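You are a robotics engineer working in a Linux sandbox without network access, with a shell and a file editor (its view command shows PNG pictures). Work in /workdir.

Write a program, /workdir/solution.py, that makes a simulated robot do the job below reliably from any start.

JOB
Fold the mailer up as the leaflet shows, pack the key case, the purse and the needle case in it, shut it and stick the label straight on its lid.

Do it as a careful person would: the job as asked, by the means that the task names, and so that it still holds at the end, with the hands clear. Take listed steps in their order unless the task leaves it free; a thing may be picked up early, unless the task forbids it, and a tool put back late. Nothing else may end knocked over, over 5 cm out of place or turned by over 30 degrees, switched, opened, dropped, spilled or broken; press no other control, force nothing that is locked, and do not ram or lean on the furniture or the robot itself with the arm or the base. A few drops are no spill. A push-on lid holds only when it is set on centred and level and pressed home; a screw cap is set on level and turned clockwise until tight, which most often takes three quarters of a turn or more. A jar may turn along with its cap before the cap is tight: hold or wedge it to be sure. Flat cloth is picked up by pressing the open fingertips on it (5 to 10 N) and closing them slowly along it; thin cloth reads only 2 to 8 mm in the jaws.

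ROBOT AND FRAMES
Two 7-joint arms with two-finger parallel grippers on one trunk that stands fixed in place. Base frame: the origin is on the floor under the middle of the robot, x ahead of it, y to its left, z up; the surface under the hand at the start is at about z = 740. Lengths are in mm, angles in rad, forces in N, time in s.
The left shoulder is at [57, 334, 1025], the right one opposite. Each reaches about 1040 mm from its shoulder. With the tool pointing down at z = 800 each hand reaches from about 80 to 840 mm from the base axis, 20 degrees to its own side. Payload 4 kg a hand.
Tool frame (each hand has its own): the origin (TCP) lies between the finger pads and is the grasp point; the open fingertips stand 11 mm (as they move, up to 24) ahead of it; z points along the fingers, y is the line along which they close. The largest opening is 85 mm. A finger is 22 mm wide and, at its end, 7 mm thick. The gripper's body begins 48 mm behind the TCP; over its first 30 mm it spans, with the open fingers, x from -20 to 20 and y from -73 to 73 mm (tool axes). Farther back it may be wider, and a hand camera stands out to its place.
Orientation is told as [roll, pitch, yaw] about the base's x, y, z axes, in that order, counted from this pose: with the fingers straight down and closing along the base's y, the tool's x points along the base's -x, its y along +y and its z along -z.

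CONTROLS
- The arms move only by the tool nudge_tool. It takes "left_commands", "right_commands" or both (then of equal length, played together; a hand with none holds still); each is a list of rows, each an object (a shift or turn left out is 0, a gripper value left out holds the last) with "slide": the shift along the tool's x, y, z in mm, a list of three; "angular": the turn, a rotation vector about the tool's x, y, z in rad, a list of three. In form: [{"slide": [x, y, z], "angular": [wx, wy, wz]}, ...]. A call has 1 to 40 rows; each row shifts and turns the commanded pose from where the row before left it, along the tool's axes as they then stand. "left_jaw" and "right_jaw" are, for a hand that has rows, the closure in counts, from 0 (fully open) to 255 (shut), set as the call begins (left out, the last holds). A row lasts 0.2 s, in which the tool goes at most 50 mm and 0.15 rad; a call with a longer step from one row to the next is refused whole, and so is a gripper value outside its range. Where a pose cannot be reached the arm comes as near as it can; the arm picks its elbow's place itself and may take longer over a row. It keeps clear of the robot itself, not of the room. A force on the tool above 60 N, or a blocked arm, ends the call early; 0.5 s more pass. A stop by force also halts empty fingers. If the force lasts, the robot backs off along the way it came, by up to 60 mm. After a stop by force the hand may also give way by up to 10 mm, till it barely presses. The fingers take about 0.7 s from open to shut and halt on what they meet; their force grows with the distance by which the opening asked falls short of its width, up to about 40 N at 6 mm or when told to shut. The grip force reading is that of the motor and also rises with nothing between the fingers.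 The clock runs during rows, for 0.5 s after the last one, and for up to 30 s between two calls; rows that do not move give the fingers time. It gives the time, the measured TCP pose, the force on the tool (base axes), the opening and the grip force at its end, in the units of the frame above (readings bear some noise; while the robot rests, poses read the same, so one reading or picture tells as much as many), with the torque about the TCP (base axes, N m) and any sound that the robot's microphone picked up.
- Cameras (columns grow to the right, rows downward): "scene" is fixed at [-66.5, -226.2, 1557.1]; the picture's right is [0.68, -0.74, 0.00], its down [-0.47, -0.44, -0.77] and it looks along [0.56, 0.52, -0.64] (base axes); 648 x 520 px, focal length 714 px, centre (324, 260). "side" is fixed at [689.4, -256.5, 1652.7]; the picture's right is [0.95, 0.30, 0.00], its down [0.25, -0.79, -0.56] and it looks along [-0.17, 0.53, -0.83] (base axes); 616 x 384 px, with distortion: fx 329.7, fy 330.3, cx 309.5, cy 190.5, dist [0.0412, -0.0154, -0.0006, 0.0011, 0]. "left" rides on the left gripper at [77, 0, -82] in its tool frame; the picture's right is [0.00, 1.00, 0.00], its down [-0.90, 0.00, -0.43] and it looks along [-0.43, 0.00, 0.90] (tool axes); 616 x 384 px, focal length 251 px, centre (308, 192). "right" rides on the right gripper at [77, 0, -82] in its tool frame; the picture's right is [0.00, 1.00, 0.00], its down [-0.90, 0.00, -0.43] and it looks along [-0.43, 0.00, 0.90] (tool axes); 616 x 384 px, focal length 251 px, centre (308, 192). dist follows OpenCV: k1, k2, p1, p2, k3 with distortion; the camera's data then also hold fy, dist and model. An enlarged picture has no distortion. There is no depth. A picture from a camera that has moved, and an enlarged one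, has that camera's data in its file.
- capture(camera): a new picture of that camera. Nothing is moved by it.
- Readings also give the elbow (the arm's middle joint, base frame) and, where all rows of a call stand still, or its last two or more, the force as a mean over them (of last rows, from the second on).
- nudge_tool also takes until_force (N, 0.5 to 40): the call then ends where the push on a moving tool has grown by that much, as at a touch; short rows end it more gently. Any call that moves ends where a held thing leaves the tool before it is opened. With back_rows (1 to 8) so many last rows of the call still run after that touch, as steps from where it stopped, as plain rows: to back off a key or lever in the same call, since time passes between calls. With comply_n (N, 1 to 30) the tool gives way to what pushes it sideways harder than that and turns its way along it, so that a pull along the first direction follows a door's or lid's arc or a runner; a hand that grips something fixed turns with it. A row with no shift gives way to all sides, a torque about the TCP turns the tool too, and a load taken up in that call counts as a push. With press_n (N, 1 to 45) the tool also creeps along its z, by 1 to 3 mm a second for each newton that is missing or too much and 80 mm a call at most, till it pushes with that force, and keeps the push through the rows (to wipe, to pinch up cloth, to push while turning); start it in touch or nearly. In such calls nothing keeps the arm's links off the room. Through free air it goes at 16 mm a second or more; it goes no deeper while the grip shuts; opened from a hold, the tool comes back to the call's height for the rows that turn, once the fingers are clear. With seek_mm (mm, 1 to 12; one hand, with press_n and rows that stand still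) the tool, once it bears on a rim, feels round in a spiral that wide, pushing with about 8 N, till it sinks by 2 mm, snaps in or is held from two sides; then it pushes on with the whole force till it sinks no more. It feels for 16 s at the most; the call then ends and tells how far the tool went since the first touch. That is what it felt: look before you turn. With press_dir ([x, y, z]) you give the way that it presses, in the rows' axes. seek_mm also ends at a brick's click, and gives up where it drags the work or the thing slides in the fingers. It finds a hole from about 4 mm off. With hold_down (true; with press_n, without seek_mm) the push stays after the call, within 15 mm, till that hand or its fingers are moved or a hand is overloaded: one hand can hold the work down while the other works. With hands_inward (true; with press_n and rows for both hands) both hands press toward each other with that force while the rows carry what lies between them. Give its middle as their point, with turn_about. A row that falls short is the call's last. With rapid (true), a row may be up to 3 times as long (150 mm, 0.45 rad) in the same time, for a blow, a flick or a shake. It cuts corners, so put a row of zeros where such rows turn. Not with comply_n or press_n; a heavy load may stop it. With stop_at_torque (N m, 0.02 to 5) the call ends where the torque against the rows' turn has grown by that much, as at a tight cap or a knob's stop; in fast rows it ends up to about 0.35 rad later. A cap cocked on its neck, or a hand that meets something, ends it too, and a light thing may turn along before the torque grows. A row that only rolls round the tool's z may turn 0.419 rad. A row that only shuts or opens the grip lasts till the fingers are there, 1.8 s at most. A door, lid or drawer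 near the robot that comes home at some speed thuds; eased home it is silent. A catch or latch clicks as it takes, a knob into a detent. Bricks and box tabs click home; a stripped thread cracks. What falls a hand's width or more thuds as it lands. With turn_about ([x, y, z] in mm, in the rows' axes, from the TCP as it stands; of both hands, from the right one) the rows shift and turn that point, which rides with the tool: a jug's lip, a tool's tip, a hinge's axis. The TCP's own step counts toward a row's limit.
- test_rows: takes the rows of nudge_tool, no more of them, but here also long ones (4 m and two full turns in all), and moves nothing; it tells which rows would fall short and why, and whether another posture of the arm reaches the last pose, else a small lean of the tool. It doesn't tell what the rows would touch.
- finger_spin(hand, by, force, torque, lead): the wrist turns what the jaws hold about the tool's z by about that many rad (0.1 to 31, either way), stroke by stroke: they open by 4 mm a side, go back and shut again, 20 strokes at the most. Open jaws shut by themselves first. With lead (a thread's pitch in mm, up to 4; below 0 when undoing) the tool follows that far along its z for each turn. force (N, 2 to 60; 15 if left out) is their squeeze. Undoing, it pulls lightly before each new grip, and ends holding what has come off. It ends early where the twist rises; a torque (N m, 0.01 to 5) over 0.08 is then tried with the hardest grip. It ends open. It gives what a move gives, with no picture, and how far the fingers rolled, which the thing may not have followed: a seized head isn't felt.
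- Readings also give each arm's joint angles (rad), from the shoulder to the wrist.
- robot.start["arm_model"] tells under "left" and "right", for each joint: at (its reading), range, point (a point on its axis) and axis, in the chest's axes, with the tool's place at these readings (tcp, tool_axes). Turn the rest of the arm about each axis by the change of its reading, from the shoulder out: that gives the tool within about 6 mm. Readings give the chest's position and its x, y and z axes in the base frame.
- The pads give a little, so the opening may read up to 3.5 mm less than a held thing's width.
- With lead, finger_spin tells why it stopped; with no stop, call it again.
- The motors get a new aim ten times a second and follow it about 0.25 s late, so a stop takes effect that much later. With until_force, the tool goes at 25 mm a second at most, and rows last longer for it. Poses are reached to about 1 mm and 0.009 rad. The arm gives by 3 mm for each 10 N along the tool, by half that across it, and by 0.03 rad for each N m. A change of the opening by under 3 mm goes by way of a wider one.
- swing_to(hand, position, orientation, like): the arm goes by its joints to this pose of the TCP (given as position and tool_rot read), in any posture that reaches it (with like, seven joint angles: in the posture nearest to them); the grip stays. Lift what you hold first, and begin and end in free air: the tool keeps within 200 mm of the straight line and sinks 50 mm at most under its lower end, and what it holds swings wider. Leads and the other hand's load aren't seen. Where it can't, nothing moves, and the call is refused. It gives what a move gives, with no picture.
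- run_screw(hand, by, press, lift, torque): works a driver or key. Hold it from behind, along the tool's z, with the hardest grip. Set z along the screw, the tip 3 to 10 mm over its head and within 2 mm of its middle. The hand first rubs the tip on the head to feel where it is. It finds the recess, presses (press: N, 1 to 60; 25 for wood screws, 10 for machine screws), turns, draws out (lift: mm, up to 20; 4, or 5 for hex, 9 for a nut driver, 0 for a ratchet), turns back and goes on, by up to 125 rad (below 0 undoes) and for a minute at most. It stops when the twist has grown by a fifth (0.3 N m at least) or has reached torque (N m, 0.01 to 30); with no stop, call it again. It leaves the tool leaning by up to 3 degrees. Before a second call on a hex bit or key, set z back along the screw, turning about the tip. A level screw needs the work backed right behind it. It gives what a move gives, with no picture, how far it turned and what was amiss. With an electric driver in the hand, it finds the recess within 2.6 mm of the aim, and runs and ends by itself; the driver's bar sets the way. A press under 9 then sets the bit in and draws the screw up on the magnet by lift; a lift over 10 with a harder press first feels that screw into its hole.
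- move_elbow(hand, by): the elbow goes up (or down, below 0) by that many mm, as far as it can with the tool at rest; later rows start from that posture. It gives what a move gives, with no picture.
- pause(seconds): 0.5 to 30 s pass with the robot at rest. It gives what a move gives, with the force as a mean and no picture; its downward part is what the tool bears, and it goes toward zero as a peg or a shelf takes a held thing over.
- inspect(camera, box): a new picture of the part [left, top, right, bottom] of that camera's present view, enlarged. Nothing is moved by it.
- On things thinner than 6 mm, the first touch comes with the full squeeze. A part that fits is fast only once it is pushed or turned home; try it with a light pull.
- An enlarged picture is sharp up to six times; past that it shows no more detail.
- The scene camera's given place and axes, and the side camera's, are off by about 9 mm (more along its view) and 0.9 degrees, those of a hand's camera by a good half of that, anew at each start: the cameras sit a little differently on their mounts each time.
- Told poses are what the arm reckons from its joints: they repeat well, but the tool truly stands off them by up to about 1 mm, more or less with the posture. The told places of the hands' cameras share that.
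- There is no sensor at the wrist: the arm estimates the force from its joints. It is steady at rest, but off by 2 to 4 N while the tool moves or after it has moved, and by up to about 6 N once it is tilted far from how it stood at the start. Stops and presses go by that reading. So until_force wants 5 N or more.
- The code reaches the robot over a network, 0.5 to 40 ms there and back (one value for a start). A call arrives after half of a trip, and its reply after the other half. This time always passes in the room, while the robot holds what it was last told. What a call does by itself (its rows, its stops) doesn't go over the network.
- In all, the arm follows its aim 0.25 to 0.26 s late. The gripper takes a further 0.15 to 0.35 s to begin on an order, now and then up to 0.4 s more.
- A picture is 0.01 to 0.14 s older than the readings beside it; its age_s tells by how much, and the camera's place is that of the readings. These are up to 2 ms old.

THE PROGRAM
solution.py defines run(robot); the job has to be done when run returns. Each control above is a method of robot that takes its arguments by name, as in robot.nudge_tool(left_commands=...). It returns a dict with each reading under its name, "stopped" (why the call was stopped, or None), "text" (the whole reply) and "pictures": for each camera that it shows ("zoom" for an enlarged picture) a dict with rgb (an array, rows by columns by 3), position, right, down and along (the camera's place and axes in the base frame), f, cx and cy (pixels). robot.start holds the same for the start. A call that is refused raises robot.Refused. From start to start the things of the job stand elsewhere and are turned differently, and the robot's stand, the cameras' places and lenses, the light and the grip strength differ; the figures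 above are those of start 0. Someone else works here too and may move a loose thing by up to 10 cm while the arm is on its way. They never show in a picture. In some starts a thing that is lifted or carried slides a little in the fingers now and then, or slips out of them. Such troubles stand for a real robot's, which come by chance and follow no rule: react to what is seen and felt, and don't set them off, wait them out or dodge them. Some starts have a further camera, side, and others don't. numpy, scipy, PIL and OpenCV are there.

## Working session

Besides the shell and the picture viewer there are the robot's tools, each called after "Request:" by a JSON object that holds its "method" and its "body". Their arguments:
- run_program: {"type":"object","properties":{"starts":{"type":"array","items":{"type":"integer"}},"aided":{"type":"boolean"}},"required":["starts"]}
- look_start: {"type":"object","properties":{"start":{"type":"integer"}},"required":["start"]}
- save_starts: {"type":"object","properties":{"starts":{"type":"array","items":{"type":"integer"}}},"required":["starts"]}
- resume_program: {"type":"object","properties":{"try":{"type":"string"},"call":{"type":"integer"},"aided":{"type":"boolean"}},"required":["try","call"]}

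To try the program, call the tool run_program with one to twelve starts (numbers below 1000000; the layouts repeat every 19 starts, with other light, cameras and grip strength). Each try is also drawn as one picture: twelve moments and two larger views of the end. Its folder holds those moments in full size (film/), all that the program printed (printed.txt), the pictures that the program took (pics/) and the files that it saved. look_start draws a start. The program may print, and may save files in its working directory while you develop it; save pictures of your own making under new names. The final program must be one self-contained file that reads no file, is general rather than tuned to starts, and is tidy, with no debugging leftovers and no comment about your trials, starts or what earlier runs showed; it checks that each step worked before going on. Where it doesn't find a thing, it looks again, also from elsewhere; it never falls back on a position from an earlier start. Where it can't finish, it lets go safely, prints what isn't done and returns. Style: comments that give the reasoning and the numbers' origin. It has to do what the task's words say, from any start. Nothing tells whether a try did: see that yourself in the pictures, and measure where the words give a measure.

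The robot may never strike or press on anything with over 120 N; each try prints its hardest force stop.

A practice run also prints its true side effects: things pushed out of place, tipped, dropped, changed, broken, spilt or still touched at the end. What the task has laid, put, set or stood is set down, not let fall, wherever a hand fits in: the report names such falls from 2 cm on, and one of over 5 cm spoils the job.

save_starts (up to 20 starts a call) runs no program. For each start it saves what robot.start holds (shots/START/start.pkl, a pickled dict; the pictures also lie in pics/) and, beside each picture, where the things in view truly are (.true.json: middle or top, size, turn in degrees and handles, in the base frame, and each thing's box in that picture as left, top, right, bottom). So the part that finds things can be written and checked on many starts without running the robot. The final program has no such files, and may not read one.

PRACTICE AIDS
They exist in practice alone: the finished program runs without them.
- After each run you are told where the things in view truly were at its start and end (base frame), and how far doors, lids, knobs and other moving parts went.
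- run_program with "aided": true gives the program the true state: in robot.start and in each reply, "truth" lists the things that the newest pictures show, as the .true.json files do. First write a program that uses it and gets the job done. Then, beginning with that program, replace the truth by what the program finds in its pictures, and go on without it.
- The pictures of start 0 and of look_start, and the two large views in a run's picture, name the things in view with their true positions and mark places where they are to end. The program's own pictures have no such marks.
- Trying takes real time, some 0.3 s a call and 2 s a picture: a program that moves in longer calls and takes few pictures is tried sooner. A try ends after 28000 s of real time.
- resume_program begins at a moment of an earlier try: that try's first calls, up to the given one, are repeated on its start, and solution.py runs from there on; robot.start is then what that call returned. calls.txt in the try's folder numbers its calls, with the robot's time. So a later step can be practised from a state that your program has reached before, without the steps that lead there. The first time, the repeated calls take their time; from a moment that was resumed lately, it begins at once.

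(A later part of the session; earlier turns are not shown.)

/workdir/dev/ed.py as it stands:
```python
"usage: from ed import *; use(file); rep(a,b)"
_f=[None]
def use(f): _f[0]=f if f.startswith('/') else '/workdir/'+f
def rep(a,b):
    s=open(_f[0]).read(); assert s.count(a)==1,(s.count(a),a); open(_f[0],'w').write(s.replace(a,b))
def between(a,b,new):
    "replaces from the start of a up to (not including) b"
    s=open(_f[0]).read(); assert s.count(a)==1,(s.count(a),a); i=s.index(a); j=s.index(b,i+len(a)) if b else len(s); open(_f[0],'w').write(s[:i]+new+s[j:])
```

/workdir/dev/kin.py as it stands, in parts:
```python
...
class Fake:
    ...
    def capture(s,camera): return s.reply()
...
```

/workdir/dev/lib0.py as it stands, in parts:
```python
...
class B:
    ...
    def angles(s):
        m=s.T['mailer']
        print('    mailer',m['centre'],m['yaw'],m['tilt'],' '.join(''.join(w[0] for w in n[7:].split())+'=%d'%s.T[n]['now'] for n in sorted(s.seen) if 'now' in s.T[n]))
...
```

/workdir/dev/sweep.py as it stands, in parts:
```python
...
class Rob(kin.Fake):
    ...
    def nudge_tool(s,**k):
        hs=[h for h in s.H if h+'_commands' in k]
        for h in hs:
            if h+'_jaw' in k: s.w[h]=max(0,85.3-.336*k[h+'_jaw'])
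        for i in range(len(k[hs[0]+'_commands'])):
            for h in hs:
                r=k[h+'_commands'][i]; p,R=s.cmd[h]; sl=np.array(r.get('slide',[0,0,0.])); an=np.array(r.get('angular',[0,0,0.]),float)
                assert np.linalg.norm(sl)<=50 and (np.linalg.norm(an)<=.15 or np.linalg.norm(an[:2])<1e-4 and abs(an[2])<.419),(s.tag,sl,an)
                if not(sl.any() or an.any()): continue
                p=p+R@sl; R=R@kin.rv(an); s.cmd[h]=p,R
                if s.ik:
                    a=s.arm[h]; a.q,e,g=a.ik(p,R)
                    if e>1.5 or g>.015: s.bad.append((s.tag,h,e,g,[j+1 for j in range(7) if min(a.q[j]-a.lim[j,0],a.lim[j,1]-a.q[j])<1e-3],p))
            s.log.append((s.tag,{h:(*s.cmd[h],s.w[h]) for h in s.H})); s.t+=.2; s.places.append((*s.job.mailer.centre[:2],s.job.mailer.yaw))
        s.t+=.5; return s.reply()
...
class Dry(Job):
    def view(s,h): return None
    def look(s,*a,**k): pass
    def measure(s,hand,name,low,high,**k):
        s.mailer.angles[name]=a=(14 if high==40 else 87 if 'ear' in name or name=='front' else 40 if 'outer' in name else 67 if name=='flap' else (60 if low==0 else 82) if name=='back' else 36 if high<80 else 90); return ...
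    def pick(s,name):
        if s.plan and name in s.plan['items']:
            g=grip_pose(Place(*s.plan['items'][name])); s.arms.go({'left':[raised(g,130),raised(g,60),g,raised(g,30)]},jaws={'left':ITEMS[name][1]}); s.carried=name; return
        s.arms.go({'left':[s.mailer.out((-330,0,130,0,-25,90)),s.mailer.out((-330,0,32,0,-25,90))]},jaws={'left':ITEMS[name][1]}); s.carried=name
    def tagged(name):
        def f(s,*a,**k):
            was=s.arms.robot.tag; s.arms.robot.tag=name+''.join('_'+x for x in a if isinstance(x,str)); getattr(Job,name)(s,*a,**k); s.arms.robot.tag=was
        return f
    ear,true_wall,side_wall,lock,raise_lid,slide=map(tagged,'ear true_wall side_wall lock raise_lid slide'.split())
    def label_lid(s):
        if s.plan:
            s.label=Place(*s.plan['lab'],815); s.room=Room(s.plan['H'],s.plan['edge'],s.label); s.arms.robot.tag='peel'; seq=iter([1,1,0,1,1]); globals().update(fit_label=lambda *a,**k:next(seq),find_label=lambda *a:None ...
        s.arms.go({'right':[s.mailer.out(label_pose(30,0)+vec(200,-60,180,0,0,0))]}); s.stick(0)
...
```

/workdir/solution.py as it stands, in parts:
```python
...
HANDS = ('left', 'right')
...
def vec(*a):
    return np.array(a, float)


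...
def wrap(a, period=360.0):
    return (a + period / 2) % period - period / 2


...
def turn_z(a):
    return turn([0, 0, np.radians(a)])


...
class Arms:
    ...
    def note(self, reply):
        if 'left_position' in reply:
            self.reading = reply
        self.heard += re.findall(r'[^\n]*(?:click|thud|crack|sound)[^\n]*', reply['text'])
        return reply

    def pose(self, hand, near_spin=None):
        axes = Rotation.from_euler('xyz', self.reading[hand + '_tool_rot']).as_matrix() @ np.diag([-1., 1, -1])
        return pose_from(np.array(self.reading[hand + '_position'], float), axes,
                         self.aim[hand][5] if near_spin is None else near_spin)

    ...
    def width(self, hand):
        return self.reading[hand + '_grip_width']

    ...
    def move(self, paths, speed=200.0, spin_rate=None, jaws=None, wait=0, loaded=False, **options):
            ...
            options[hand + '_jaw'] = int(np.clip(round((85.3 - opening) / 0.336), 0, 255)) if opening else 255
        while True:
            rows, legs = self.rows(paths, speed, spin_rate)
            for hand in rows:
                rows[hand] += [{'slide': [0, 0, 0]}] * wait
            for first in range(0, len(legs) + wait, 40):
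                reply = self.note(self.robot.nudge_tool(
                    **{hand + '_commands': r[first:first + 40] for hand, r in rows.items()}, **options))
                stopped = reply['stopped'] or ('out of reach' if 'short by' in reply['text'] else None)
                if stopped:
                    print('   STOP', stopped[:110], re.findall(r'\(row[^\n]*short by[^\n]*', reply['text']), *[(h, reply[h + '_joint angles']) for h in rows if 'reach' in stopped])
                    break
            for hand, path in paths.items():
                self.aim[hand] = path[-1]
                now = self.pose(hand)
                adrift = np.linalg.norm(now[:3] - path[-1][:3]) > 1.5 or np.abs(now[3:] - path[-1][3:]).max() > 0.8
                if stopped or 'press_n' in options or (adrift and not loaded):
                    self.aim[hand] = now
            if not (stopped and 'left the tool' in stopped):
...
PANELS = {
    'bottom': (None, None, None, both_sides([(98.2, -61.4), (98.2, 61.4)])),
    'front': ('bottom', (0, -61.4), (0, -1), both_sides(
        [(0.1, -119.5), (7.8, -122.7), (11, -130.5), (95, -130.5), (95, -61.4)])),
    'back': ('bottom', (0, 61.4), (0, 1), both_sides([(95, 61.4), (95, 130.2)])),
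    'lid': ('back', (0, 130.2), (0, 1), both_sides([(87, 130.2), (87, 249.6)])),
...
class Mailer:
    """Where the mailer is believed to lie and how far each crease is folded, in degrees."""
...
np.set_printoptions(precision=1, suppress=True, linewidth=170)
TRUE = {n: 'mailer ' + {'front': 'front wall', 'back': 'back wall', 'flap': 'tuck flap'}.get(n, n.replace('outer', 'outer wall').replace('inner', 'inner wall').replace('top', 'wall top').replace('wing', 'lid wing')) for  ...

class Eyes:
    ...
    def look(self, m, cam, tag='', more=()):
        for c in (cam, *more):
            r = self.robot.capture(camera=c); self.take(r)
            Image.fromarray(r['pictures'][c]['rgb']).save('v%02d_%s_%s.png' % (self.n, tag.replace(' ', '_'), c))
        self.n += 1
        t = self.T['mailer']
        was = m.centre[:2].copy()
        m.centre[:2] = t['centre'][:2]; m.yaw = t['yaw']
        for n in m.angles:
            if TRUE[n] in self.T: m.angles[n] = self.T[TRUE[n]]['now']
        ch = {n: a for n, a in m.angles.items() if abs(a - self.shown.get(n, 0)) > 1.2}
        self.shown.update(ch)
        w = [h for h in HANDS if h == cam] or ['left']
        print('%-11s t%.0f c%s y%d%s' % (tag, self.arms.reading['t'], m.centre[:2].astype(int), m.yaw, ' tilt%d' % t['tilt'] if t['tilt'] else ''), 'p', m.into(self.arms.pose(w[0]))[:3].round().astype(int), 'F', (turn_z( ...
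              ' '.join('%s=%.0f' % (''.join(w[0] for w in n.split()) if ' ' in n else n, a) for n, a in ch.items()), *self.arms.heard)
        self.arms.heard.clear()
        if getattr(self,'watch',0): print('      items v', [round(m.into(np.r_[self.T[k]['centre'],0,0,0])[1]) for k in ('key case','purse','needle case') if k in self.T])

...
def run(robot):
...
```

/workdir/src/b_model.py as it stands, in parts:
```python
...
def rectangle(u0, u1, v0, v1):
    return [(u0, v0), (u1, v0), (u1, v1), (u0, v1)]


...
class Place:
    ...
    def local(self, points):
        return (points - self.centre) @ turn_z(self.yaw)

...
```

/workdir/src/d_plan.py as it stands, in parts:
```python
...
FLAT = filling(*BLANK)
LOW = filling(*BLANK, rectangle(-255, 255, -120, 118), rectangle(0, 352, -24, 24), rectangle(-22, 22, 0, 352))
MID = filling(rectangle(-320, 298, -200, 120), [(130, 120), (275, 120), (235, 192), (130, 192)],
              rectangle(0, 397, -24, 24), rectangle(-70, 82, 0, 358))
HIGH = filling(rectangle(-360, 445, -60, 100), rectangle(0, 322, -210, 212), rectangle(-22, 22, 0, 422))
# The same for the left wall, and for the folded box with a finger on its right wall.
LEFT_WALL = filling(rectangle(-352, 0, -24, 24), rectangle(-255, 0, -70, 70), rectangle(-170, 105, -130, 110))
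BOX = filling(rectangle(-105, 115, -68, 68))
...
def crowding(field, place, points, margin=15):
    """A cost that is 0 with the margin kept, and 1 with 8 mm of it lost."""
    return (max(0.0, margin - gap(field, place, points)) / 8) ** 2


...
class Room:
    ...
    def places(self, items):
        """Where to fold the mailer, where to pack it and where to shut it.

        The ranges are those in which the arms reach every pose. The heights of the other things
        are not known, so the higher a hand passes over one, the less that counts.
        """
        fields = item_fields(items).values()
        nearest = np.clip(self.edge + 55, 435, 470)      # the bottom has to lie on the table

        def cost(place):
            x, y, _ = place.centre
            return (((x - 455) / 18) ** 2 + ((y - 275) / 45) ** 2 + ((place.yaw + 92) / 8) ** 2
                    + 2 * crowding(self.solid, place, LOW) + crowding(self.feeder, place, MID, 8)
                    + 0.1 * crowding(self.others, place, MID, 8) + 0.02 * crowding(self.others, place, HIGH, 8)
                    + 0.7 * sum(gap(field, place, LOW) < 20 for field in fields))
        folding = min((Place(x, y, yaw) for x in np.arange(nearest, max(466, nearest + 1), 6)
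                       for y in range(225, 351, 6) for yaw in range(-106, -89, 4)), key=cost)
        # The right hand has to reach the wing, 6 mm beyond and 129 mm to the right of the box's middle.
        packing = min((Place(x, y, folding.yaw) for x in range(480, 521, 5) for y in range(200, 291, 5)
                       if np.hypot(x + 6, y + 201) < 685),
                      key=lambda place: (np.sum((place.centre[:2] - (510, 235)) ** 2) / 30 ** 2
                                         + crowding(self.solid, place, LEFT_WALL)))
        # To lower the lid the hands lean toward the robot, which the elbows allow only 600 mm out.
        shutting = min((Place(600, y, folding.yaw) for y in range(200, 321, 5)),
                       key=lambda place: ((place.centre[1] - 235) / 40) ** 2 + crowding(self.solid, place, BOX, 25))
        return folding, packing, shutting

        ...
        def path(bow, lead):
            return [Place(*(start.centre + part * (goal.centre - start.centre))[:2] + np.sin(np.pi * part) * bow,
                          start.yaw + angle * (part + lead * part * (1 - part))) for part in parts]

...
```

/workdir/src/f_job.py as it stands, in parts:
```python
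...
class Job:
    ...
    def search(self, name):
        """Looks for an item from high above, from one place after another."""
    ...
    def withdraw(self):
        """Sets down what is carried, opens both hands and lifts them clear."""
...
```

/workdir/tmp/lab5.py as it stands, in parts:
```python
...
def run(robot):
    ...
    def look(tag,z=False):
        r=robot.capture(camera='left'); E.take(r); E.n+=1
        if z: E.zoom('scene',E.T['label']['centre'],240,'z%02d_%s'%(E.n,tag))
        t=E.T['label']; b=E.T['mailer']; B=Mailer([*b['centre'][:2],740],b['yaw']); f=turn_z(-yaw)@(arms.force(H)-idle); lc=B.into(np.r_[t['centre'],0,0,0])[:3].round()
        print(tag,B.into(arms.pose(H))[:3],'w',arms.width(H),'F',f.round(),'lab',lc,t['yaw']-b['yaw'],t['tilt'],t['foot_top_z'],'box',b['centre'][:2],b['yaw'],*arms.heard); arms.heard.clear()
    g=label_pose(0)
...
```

View /workdir/tmp/m.png

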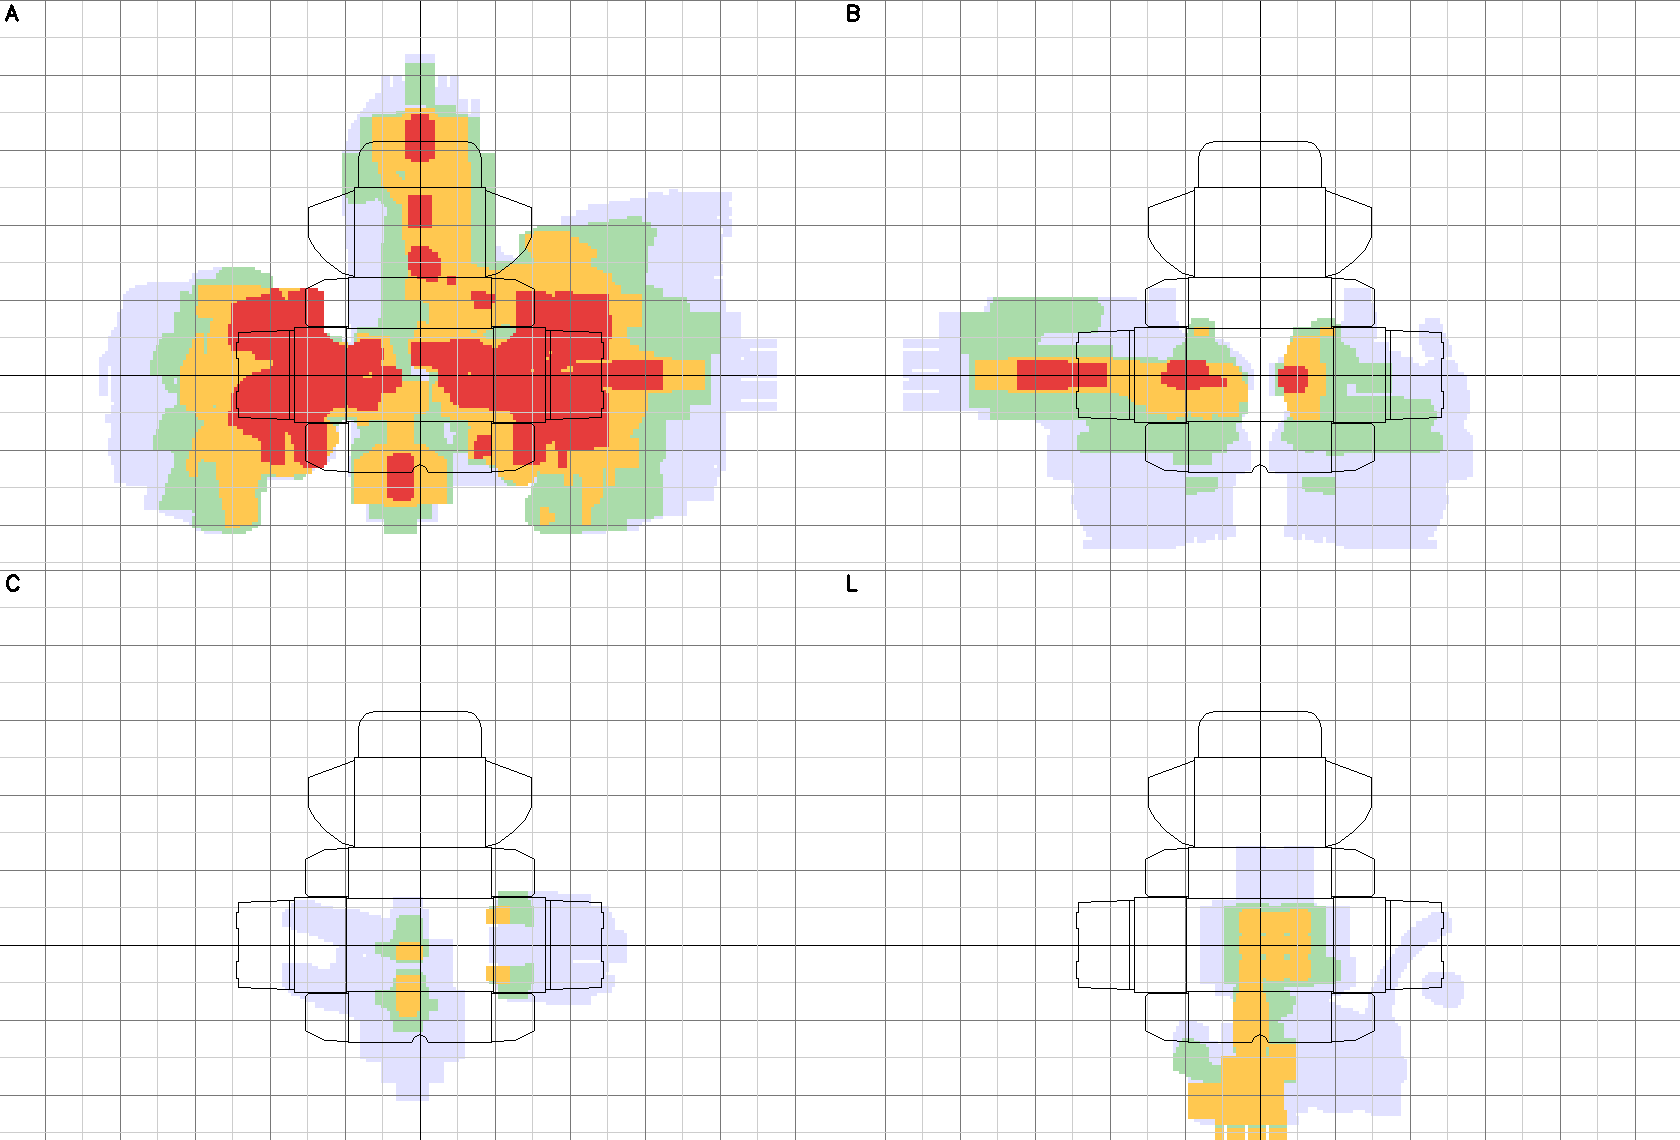

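```bash
cd /workdir && PYTHONPATH=dev python - <<'E'
from ed import *
use('src/d_plan.py')
rep("rectangle(-255, 255, -120, 118), rectangle(0, 352, -24, 24)","rectangle(-255, 255, -120, 118), rectangle(0, 328, -24, 24)")
rep("rectangle(0, 397, -24, 24)","rectangle(0, 382, -24, 24)")
rep("rectangle(-360, 445, -60, 100)","rectangle(-360, 402, -60, 100)")
rep("rectangle(-352, 0, -24, 24), rectangle(-255, 0, -70, 70), rectangle(-170, 105, -130, 110))","rectangle(-328, 0, -24, 24), rectangle(-255, 0, -70, 70), rectangle(-170, 105, -130, 110))")
rep("+ crowding(self.solid, place, LEFT_WALL)))","+ crowding(self.solid, place, LEFT_WALL) + crowding(self.others, place, HIGH[HIGH[:, 0] < 0])))")
rep("0.02 * crowding(self.others, place, HIGH, 8)","0.04 * crowding(self.others, place, HIGH, 8)")
E
cat > dev/tail.py <<'E'


# =========================================================================== development harness
import pickle, time, traceback, base64
np.set_printoptions(precision=1, suppress=True, linewidth=200)
TRUE = {n: 'mailer ' + {'front': 'front wall', 'back': 'back wall', 'flap': 'tuck flap'}.get(n, n.replace('outer', 'outer wall').replace('inner', 'inner wall').replace('top', 'wall top').replace('wing', 'lid wing')) for n in PANELS if n != 'bottom'}
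LIM = np.array([3.05, 2.2, 3.05, 2.53, 3.05, 2.03, 3.05])
LOG = open('log.txt', 'w', buffering=1)
def log(*a): print(*a, file=LOG)
short = lambda n: ''.join(w[0] for w in n.split()) if ' ' in n else n


class Spy:
    def __init__(s, robot, n=0):
        s._r, s.start, s.Refused, s.n, s.T, s.new, s.t, s.trace = robot, robot.start, robot.Refused, n, {}, {}, 0, []
        s.take(robot.start)

    def take(s, r):
        t = r.get('truth') or []
        s.new = {x['name']: x for x in (t['things'] if isinstance(t, dict) else t)}
        s.T.update(s.new)

    def __getattr__(s, name):
        def call(**k):
            s.n += 1
            try: r = getattr(s._r, name)(**k)
            except s.Refused as e:
                log('  #%d REFUSED %s' % (s.n, str(e)[:300])); raise
            if name in ('capture', 'inspect'): s.take(r)
            s.t = r.get('t', s.t)
            if name != 'capture' and 'left_position' in r:
                s.trace.append((s.n, name, {a: b for a, b in r.items() if a not in ('pictures', 'truth')}, {a: b for a, b in k.items() if 'commands' not in a}))
                for h in HANDS:
                    q = np.array(r[h + '_joint angles'])
                    if (h + '_commands' in k) and ((LIM - np.abs(q)).min() < 0.02 or q[3] < 0.05): log('  #%d limit %s %s' % (s.n, h, np.round(q, 2).tolist()))
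                if r['stopped'] and 'as much as was asked' not in r['stopped']: log('  #%d STOP %s' % (s.n, r['stopped'][:110]))
                for l in r['text'].split('\n'):
                    if 'short by' in l or re.search('click|thud|crack|sound', l): log('  #%d %s' % (s.n, l[:200]))
            return r
        return call


def true_mailer(T):
    P, Q = [], []
    for n, (par, pt, way, _) in PANELS.items():
        if par == 'bottom' and TRUE[n] in T: P.append(pt); Q.append(T[TRUE[n]]['pivot'][:2])
    if 'mailer' in T: P.append((0, 0)); Q.append(T['mailer']['centre'][:2])
    if len(P) < 2: return None
    P, Q = np.array(P, float), np.array(Q); p, q = P - P.mean(0), Q - Q.mean(0)
    a = np.degrees(np.arctan2((p[:, 0] * q[:, 1] - p[:, 1] * q[:, 0]).sum(), (p * q).sum()))
    if 'mailer' in T and len(P) < 4: a = T['mailer']['yaw']
    m = Mailer(*(Q.mean(0) - turn_z(a)[:2, :2] @ P.mean(0)), a)
    m.angles = {n: T[k]['now'] for n, k in TRUE.items() if k in T}
    return m


class Dev(Job):
    FALLBACK = True

    def __init__(s, robot):
        super().__init__(robot); s.spy = robot; s.records = []; s.tag = ''

    def view(s, hand):
        v = super().view(hand); m = s.mailer
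        s.records.append(dict(n=s.spy.n, hand=hand, tag=s.tag, w=s.arms.width(hand), mount=v.camera.mount.copy(), table=v.camera.table, truth=s.spy.new,
                              belief=m and (*m.centre[:2], m.yaw, dict(m.angles)), poses={h: s.arms.pose(h) for h in HANDS}, widths={h: s.arms.width(h) for h in HANDS}))
        return v

    def report(s, what, names=(), fallback=True):
        m, t = s.mailer, true_mailer(s.spy.new)
        s.records[-1].update(what=what, after=(*m.centre[:2], m.yaw, dict(m.angles)))
        if t is None:
            return log('#%d t%.0f %s %s' % (s.spy.n, s.spy.t, s.tag, what[0]), m.centre[:2], '%.1f' % m.yaw, *['%s=%.0f' % (short(n), m.angles[n]) for n in names])
        d = t.local(m.centre)[:2]; dy = wrap(m.yaw - t.yaw)
        off = {n: m.angles[n] - a for n, a in t.angles.items()}
        bad = np.hypot(*d) > 3.5 or abs(dy) > 2 or any(abs(off.get(n, 0)) > 8 for n in names)
        log('#%d t%.0f %s %s at %s %.0f err %s %.1f' % (s.spy.n, s.spy.t, s.tag, what[0], t.centre[:2].round().astype(int), t.yaw, d, dy),
            *['%s=%.0f(%.0f)' % (short(n), m.angles[n], t.angles.get(n, np.nan)) for n in names], '|',
            *['%s %.0f(%.0f)' % (short(n), m.angles[n], t.angles[n]) for n, o in off.items() if abs(o) > 6 and n not in names],
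            *(['tilt', s.spy.new['mailer']['tilt']] if s.spy.new.get('mailer', {}).get('tilt') else []), '<<< BAD' if bad else '')
        if bad and s.FALLBACK and fallback:
            m.centre, m.yaw = t.centre, t.yaw; m.angles.update(t.angles)

    def look(s, *a, **k):
        super().look(*a, **k); s.report(('look', a, k), [n for n in k if n in PANELS])

    def measure(s, hand, name, *a, **k):
        super().measure(hand, name, *a, **k); s.report(('measure', (hand, name, *a), k), [name] + [n for n in k if n in PANELS]); return s.mailer.angles[name]

    def find_blank_again(s):
        super().find_blank_again(); s.report(('blank',))

    def things(s, what, names):
        for n in names:
            p, t = s.label if n == 'label' else s.items[n], s.spy.new.get(n)
            if t: log('#%d t%.0f %s %s true %s %s tilt %s err %s %.0f' % (s.spy.n, s.spy.t, what, n, t['centre'], t['yaw'], t['tilt'], p.centre[:2] - t['centre'][:2], wrap(p.yaw - t['yaw'], 180)))

    def survey(s):
        super().survey(); s.spy.new = s.spy.T; s.report(('survey',)); s.things('survey', [*ITEMS, 'label'])
        log('edge', s.room.edge, 'mounts', *[c.mount for c in s.cameras.values()])

    def drag(s, path):
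        log('drag to', path[-1].centre[:2], '%.0f' % path[-1].yaw, 'B', s.packing.centre[:2], 'C', s.shutting.centre[:2]); super().drag(path)

    def pick(s, name):
        super().pick(name); s.things('picked w%.1f' % s.arms.width('left'), [name])

    def find_label_again(s):
        super().find_label_again(); s.things('again', ['label'])

    def pack(s, name, *a):
        super().pack(name, *a); t = s.spy.new.get(name)
        if t: log('packed', name, s.mailer.local(vec(*t['centre'])), 'yaw', wrap(t['yaw'] - s.mailer.yaw, 180), 'tilt', t['tilt'])

    def stick(s, *a):
        s.things('peeled', ['label']); log('askew', a)
        try: super().stick(*a)
        finally:
            t, m = s.spy.new.get('label'), true_mailer(s.spy.new)
            if t and m: log('label on lid', m.local(vec(*t['centre'])), 'yaw %.1f' % wrap(t['yaw'] - m.yaw), 'tilt', t['tilt'], t['foot_top_z'])

    def state(s):
        d = {k: v for k, v in vars(s).items() if k not in ('arms', 'spy', 'records')}
        flat = lambda o: ('@', type(o).__name__, {k: flat(v) for k, v in vars(o).items()}) if type(o).__name__ in ('Camera', 'Mailer', 'Place', 'Room') else {k: flat(v) for k, v in o.items()} if isinstance(o, dict) else o
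        return dict(job=flat(d), aim=s.arms.aim, n=s.spy.n)

    def restore(s, state):
        def build(o):
            if isinstance(o, tuple) and len(o) == 3 and isinstance(o[0], str) and o[0] == '@':
                x = object.__new__(globals()[o[1]]); vars(x).update({k: build(v) for k, v in o[2].items()}); return x
            return {k: build(v) for k, v in o.items()} if isinstance(o, dict) else o
        vars(s).update(build(state['job'])); s.arms.aim = state['aim']; s.spy.n = state['n']


def _tagged(name):
    def f(s, *a, **k):
        was, s.tag = s.tag, name + ''.join('_' + x for x in a if isinstance(x, str)).replace(' ', '_')
        try: return getattr(Job, name)(s, *a, **k)
        finally: s.tag = was
    return f
for _n in ('ear', 'side_wall', 'raise_lid', 'peel'): setattr(Dev, _n, _tagged(_n))


def dev_run(robot, until=None, state=None, first=None, extra=None, cls=None):
    import zlib
    spy = Spy(robot); job = (cls or Dev)(spy); t0 = time.time()
    steps = job.steps(); names = [f.__name__ for _, f in steps]
    if state: job.restore(pickle.loads(zlib.decompress(base64.b64decode(state))))
    try:
        for (_, step), name in list(zip(steps, names))[names.index(first) if first else 0:]:
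            if name == until: break
            job.tag = name
            open('state_%s.txt' % name, 'wb').write(base64.b64encode(zlib.compress(pickle.dumps(job.state()))))
            log('== %s #%d t%.0f real %.0f' % (name, spy.n, spy.t, time.time() - t0))
            step()
        if extra: extra(job)
        print('OK t%.0f real %.0f' % (spy.t, time.time() - t0)); log('OK t%.0f real %.0f' % (spy.t, time.time() - t0))
    except (Failed, robot.Refused) as e:
        print('FAILED in', job.tag, e); log('FAILED #%d t%.0f' % (spy.n, spy.t), job.tag, e, [l.split(', in ')[1].split()[0] + ':' + re.search(r'line (\d+)', l)[1] for l in traceback.format_tb(e.__traceback__) if ', in ' in l][1:])
        for c in ('scene', *HANDS): spy.capture(camera=c)
        log({short(n): spy.T[k]['now'] for n, k in TRUE.items() if k in spy.T})
        job.withdraw()
    except Exception:
        log(traceback.format_exc()); print(traceback.format_exc()[-400:])
    finally:
        pickle.dump(job.records, open('records.pkl', 'wb')); pickle.dump(spy.trace, open('trace.pkl', 'wb'))
E
cat > dev/build.sh <<'E'
#!/bin/bash
# build.sh final | build.sh 'dev_run arguments' [state file]   (extra code on tmp/extra.py if EXTRA=1)
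cd /workdir
if [ "$1" = final ]; then cat src/*.py > solution.py; else
cat src/*.py dev/tail.py > solution.py
[ -n "$EXTRA" ] && cat tmp/extra.py >> solution.py
if [ -n "$2" ]; then echo "STATE='$(cat $2)'" >> solution.py; else echo "STATE=None" >> solution.py; fi
printf "\ndef run(robot):\n    dev_run(robot, state=STATE, $1)\n" >> solution.py; fi
python -m py_compile solution.py && wc -l solution.py
E
chmod +x dev/build.sh; python tmp/p1.py | cut -c1-130; dev/build.sh "until='back_wall'"
```

```text
0 A [447. 261.] -94.0 B [500. 235.] 235.0 low 14 feed 9 mid 22 high 4 late 42 path 14 moved 1 askew 0 0.6s
1 A [453. 273.] -94.0 B [510. 235.] 235.0 low 24 feed 48 mid 32 high 16 late 72 path 24 moved 3 askew 20 0.7s
2 A [453. 285.] -90.0 B [510. 235.] 235.0 low 43 feed 38 mid -9 high -25 late 46 path 22 moved 0 askew 10 0.5s
3 A [435. 315.] -106.0 B [480. 235.] 235.0 low 20 feed -18 mid 12 high 16 late 26 path 11 moved 2 askew 15 0.6s
4 A [453. 273.] -94.0 B [510. 235.] 235.0 low 82 feed 62 mid 32 high 12 late 94 path 6 moved 2 askew 30 0.8s
5 A [435. 345.] -94.0 B [505. 235.] 235.0 low 30 feed 4 mid 56 high 88 late 39 path 11 moved 2 askew 25 0.7s
6 A [453. 303.] -90.0 B [510. 235.] 235.0 low 68 feed 99 mid 12 high -8 late 143 path 70 moved 2 askew -5 0.6s
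7 A [447. 327.] -98.0 B [510. 235.] 235.0 low 17 feed 4 mid 38 high 12 late 36 path 18 moved 1 askew 0 1.4s
8 A [447. 309.] -98.0 B [505. 235.] 255.0 low 22 feed 6 mid 21 high 4 late 29 path 22 moved 2 askew 10 0.7s
9 A [453. 261.] -90.0 B [510. 235.] 235.0 low 48 feed 47 mid 20 high 4 late 123 path 14 moved 1 askew 10 0.7s
10 A [453. 273.] -94.0 B [505. 235.] 235.0 low 17 feed 20 mid 25 high 20 late 66 path 13 moved 1 askew 25 0.6s
11 A [447. 297.] -98.0 B [500. 235.] 235.0 low 36 feed 4 mid 56 high 36 late 52 path 34 moved 2 askew 25 0.6s
12 A [447. 303.] -90.0 B [510. 235.] 235.0 low 32 feed 4 mid 12 high -8 late 52 path 28 moved 1 askew 0 0.7s
13 A [453. 273.] -94.0 B [510. 235.] 235.0 low 58 feed 114 mid 32 high 16 late 118 path 22 moved 2 askew 25 0.8s
14 A [453. 303.] -90.0 B [510. 235.] 235.0 low 38 feed 8 mid 12 high -8 late 112 path 16 moved 2 askew 5 0.7s
15 A [459. 273.] -94.0 B [510. 235.] 235.0 low 76 feed 81 mid 35 high 12 late 94 path 11 moved 1 askew 20 0.5s
16 A [455. 297.] -94.0 B [510. 235.] 235.0 low 60 feed 94 mid 4 high -20 late 97 path 28 moved 1 askew 15 0.5s
17 A [435. 345.] -106.0 B [495. 255.] 295.0 low 8 feed -11 mid 16 high -18 late 13 path 8 moved 0 askew 20 0.8s
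18 A [447. 339.] -98.0 B [510. 235.] 250.0 low 17 feed 4 mid 25 high 24 late 26 path 16 moved 1 askew 0 0.6s
1748 solution.py
```

```bash
cd /workdir && dev/build.sh ""
```

```text
1748 solution.py
```

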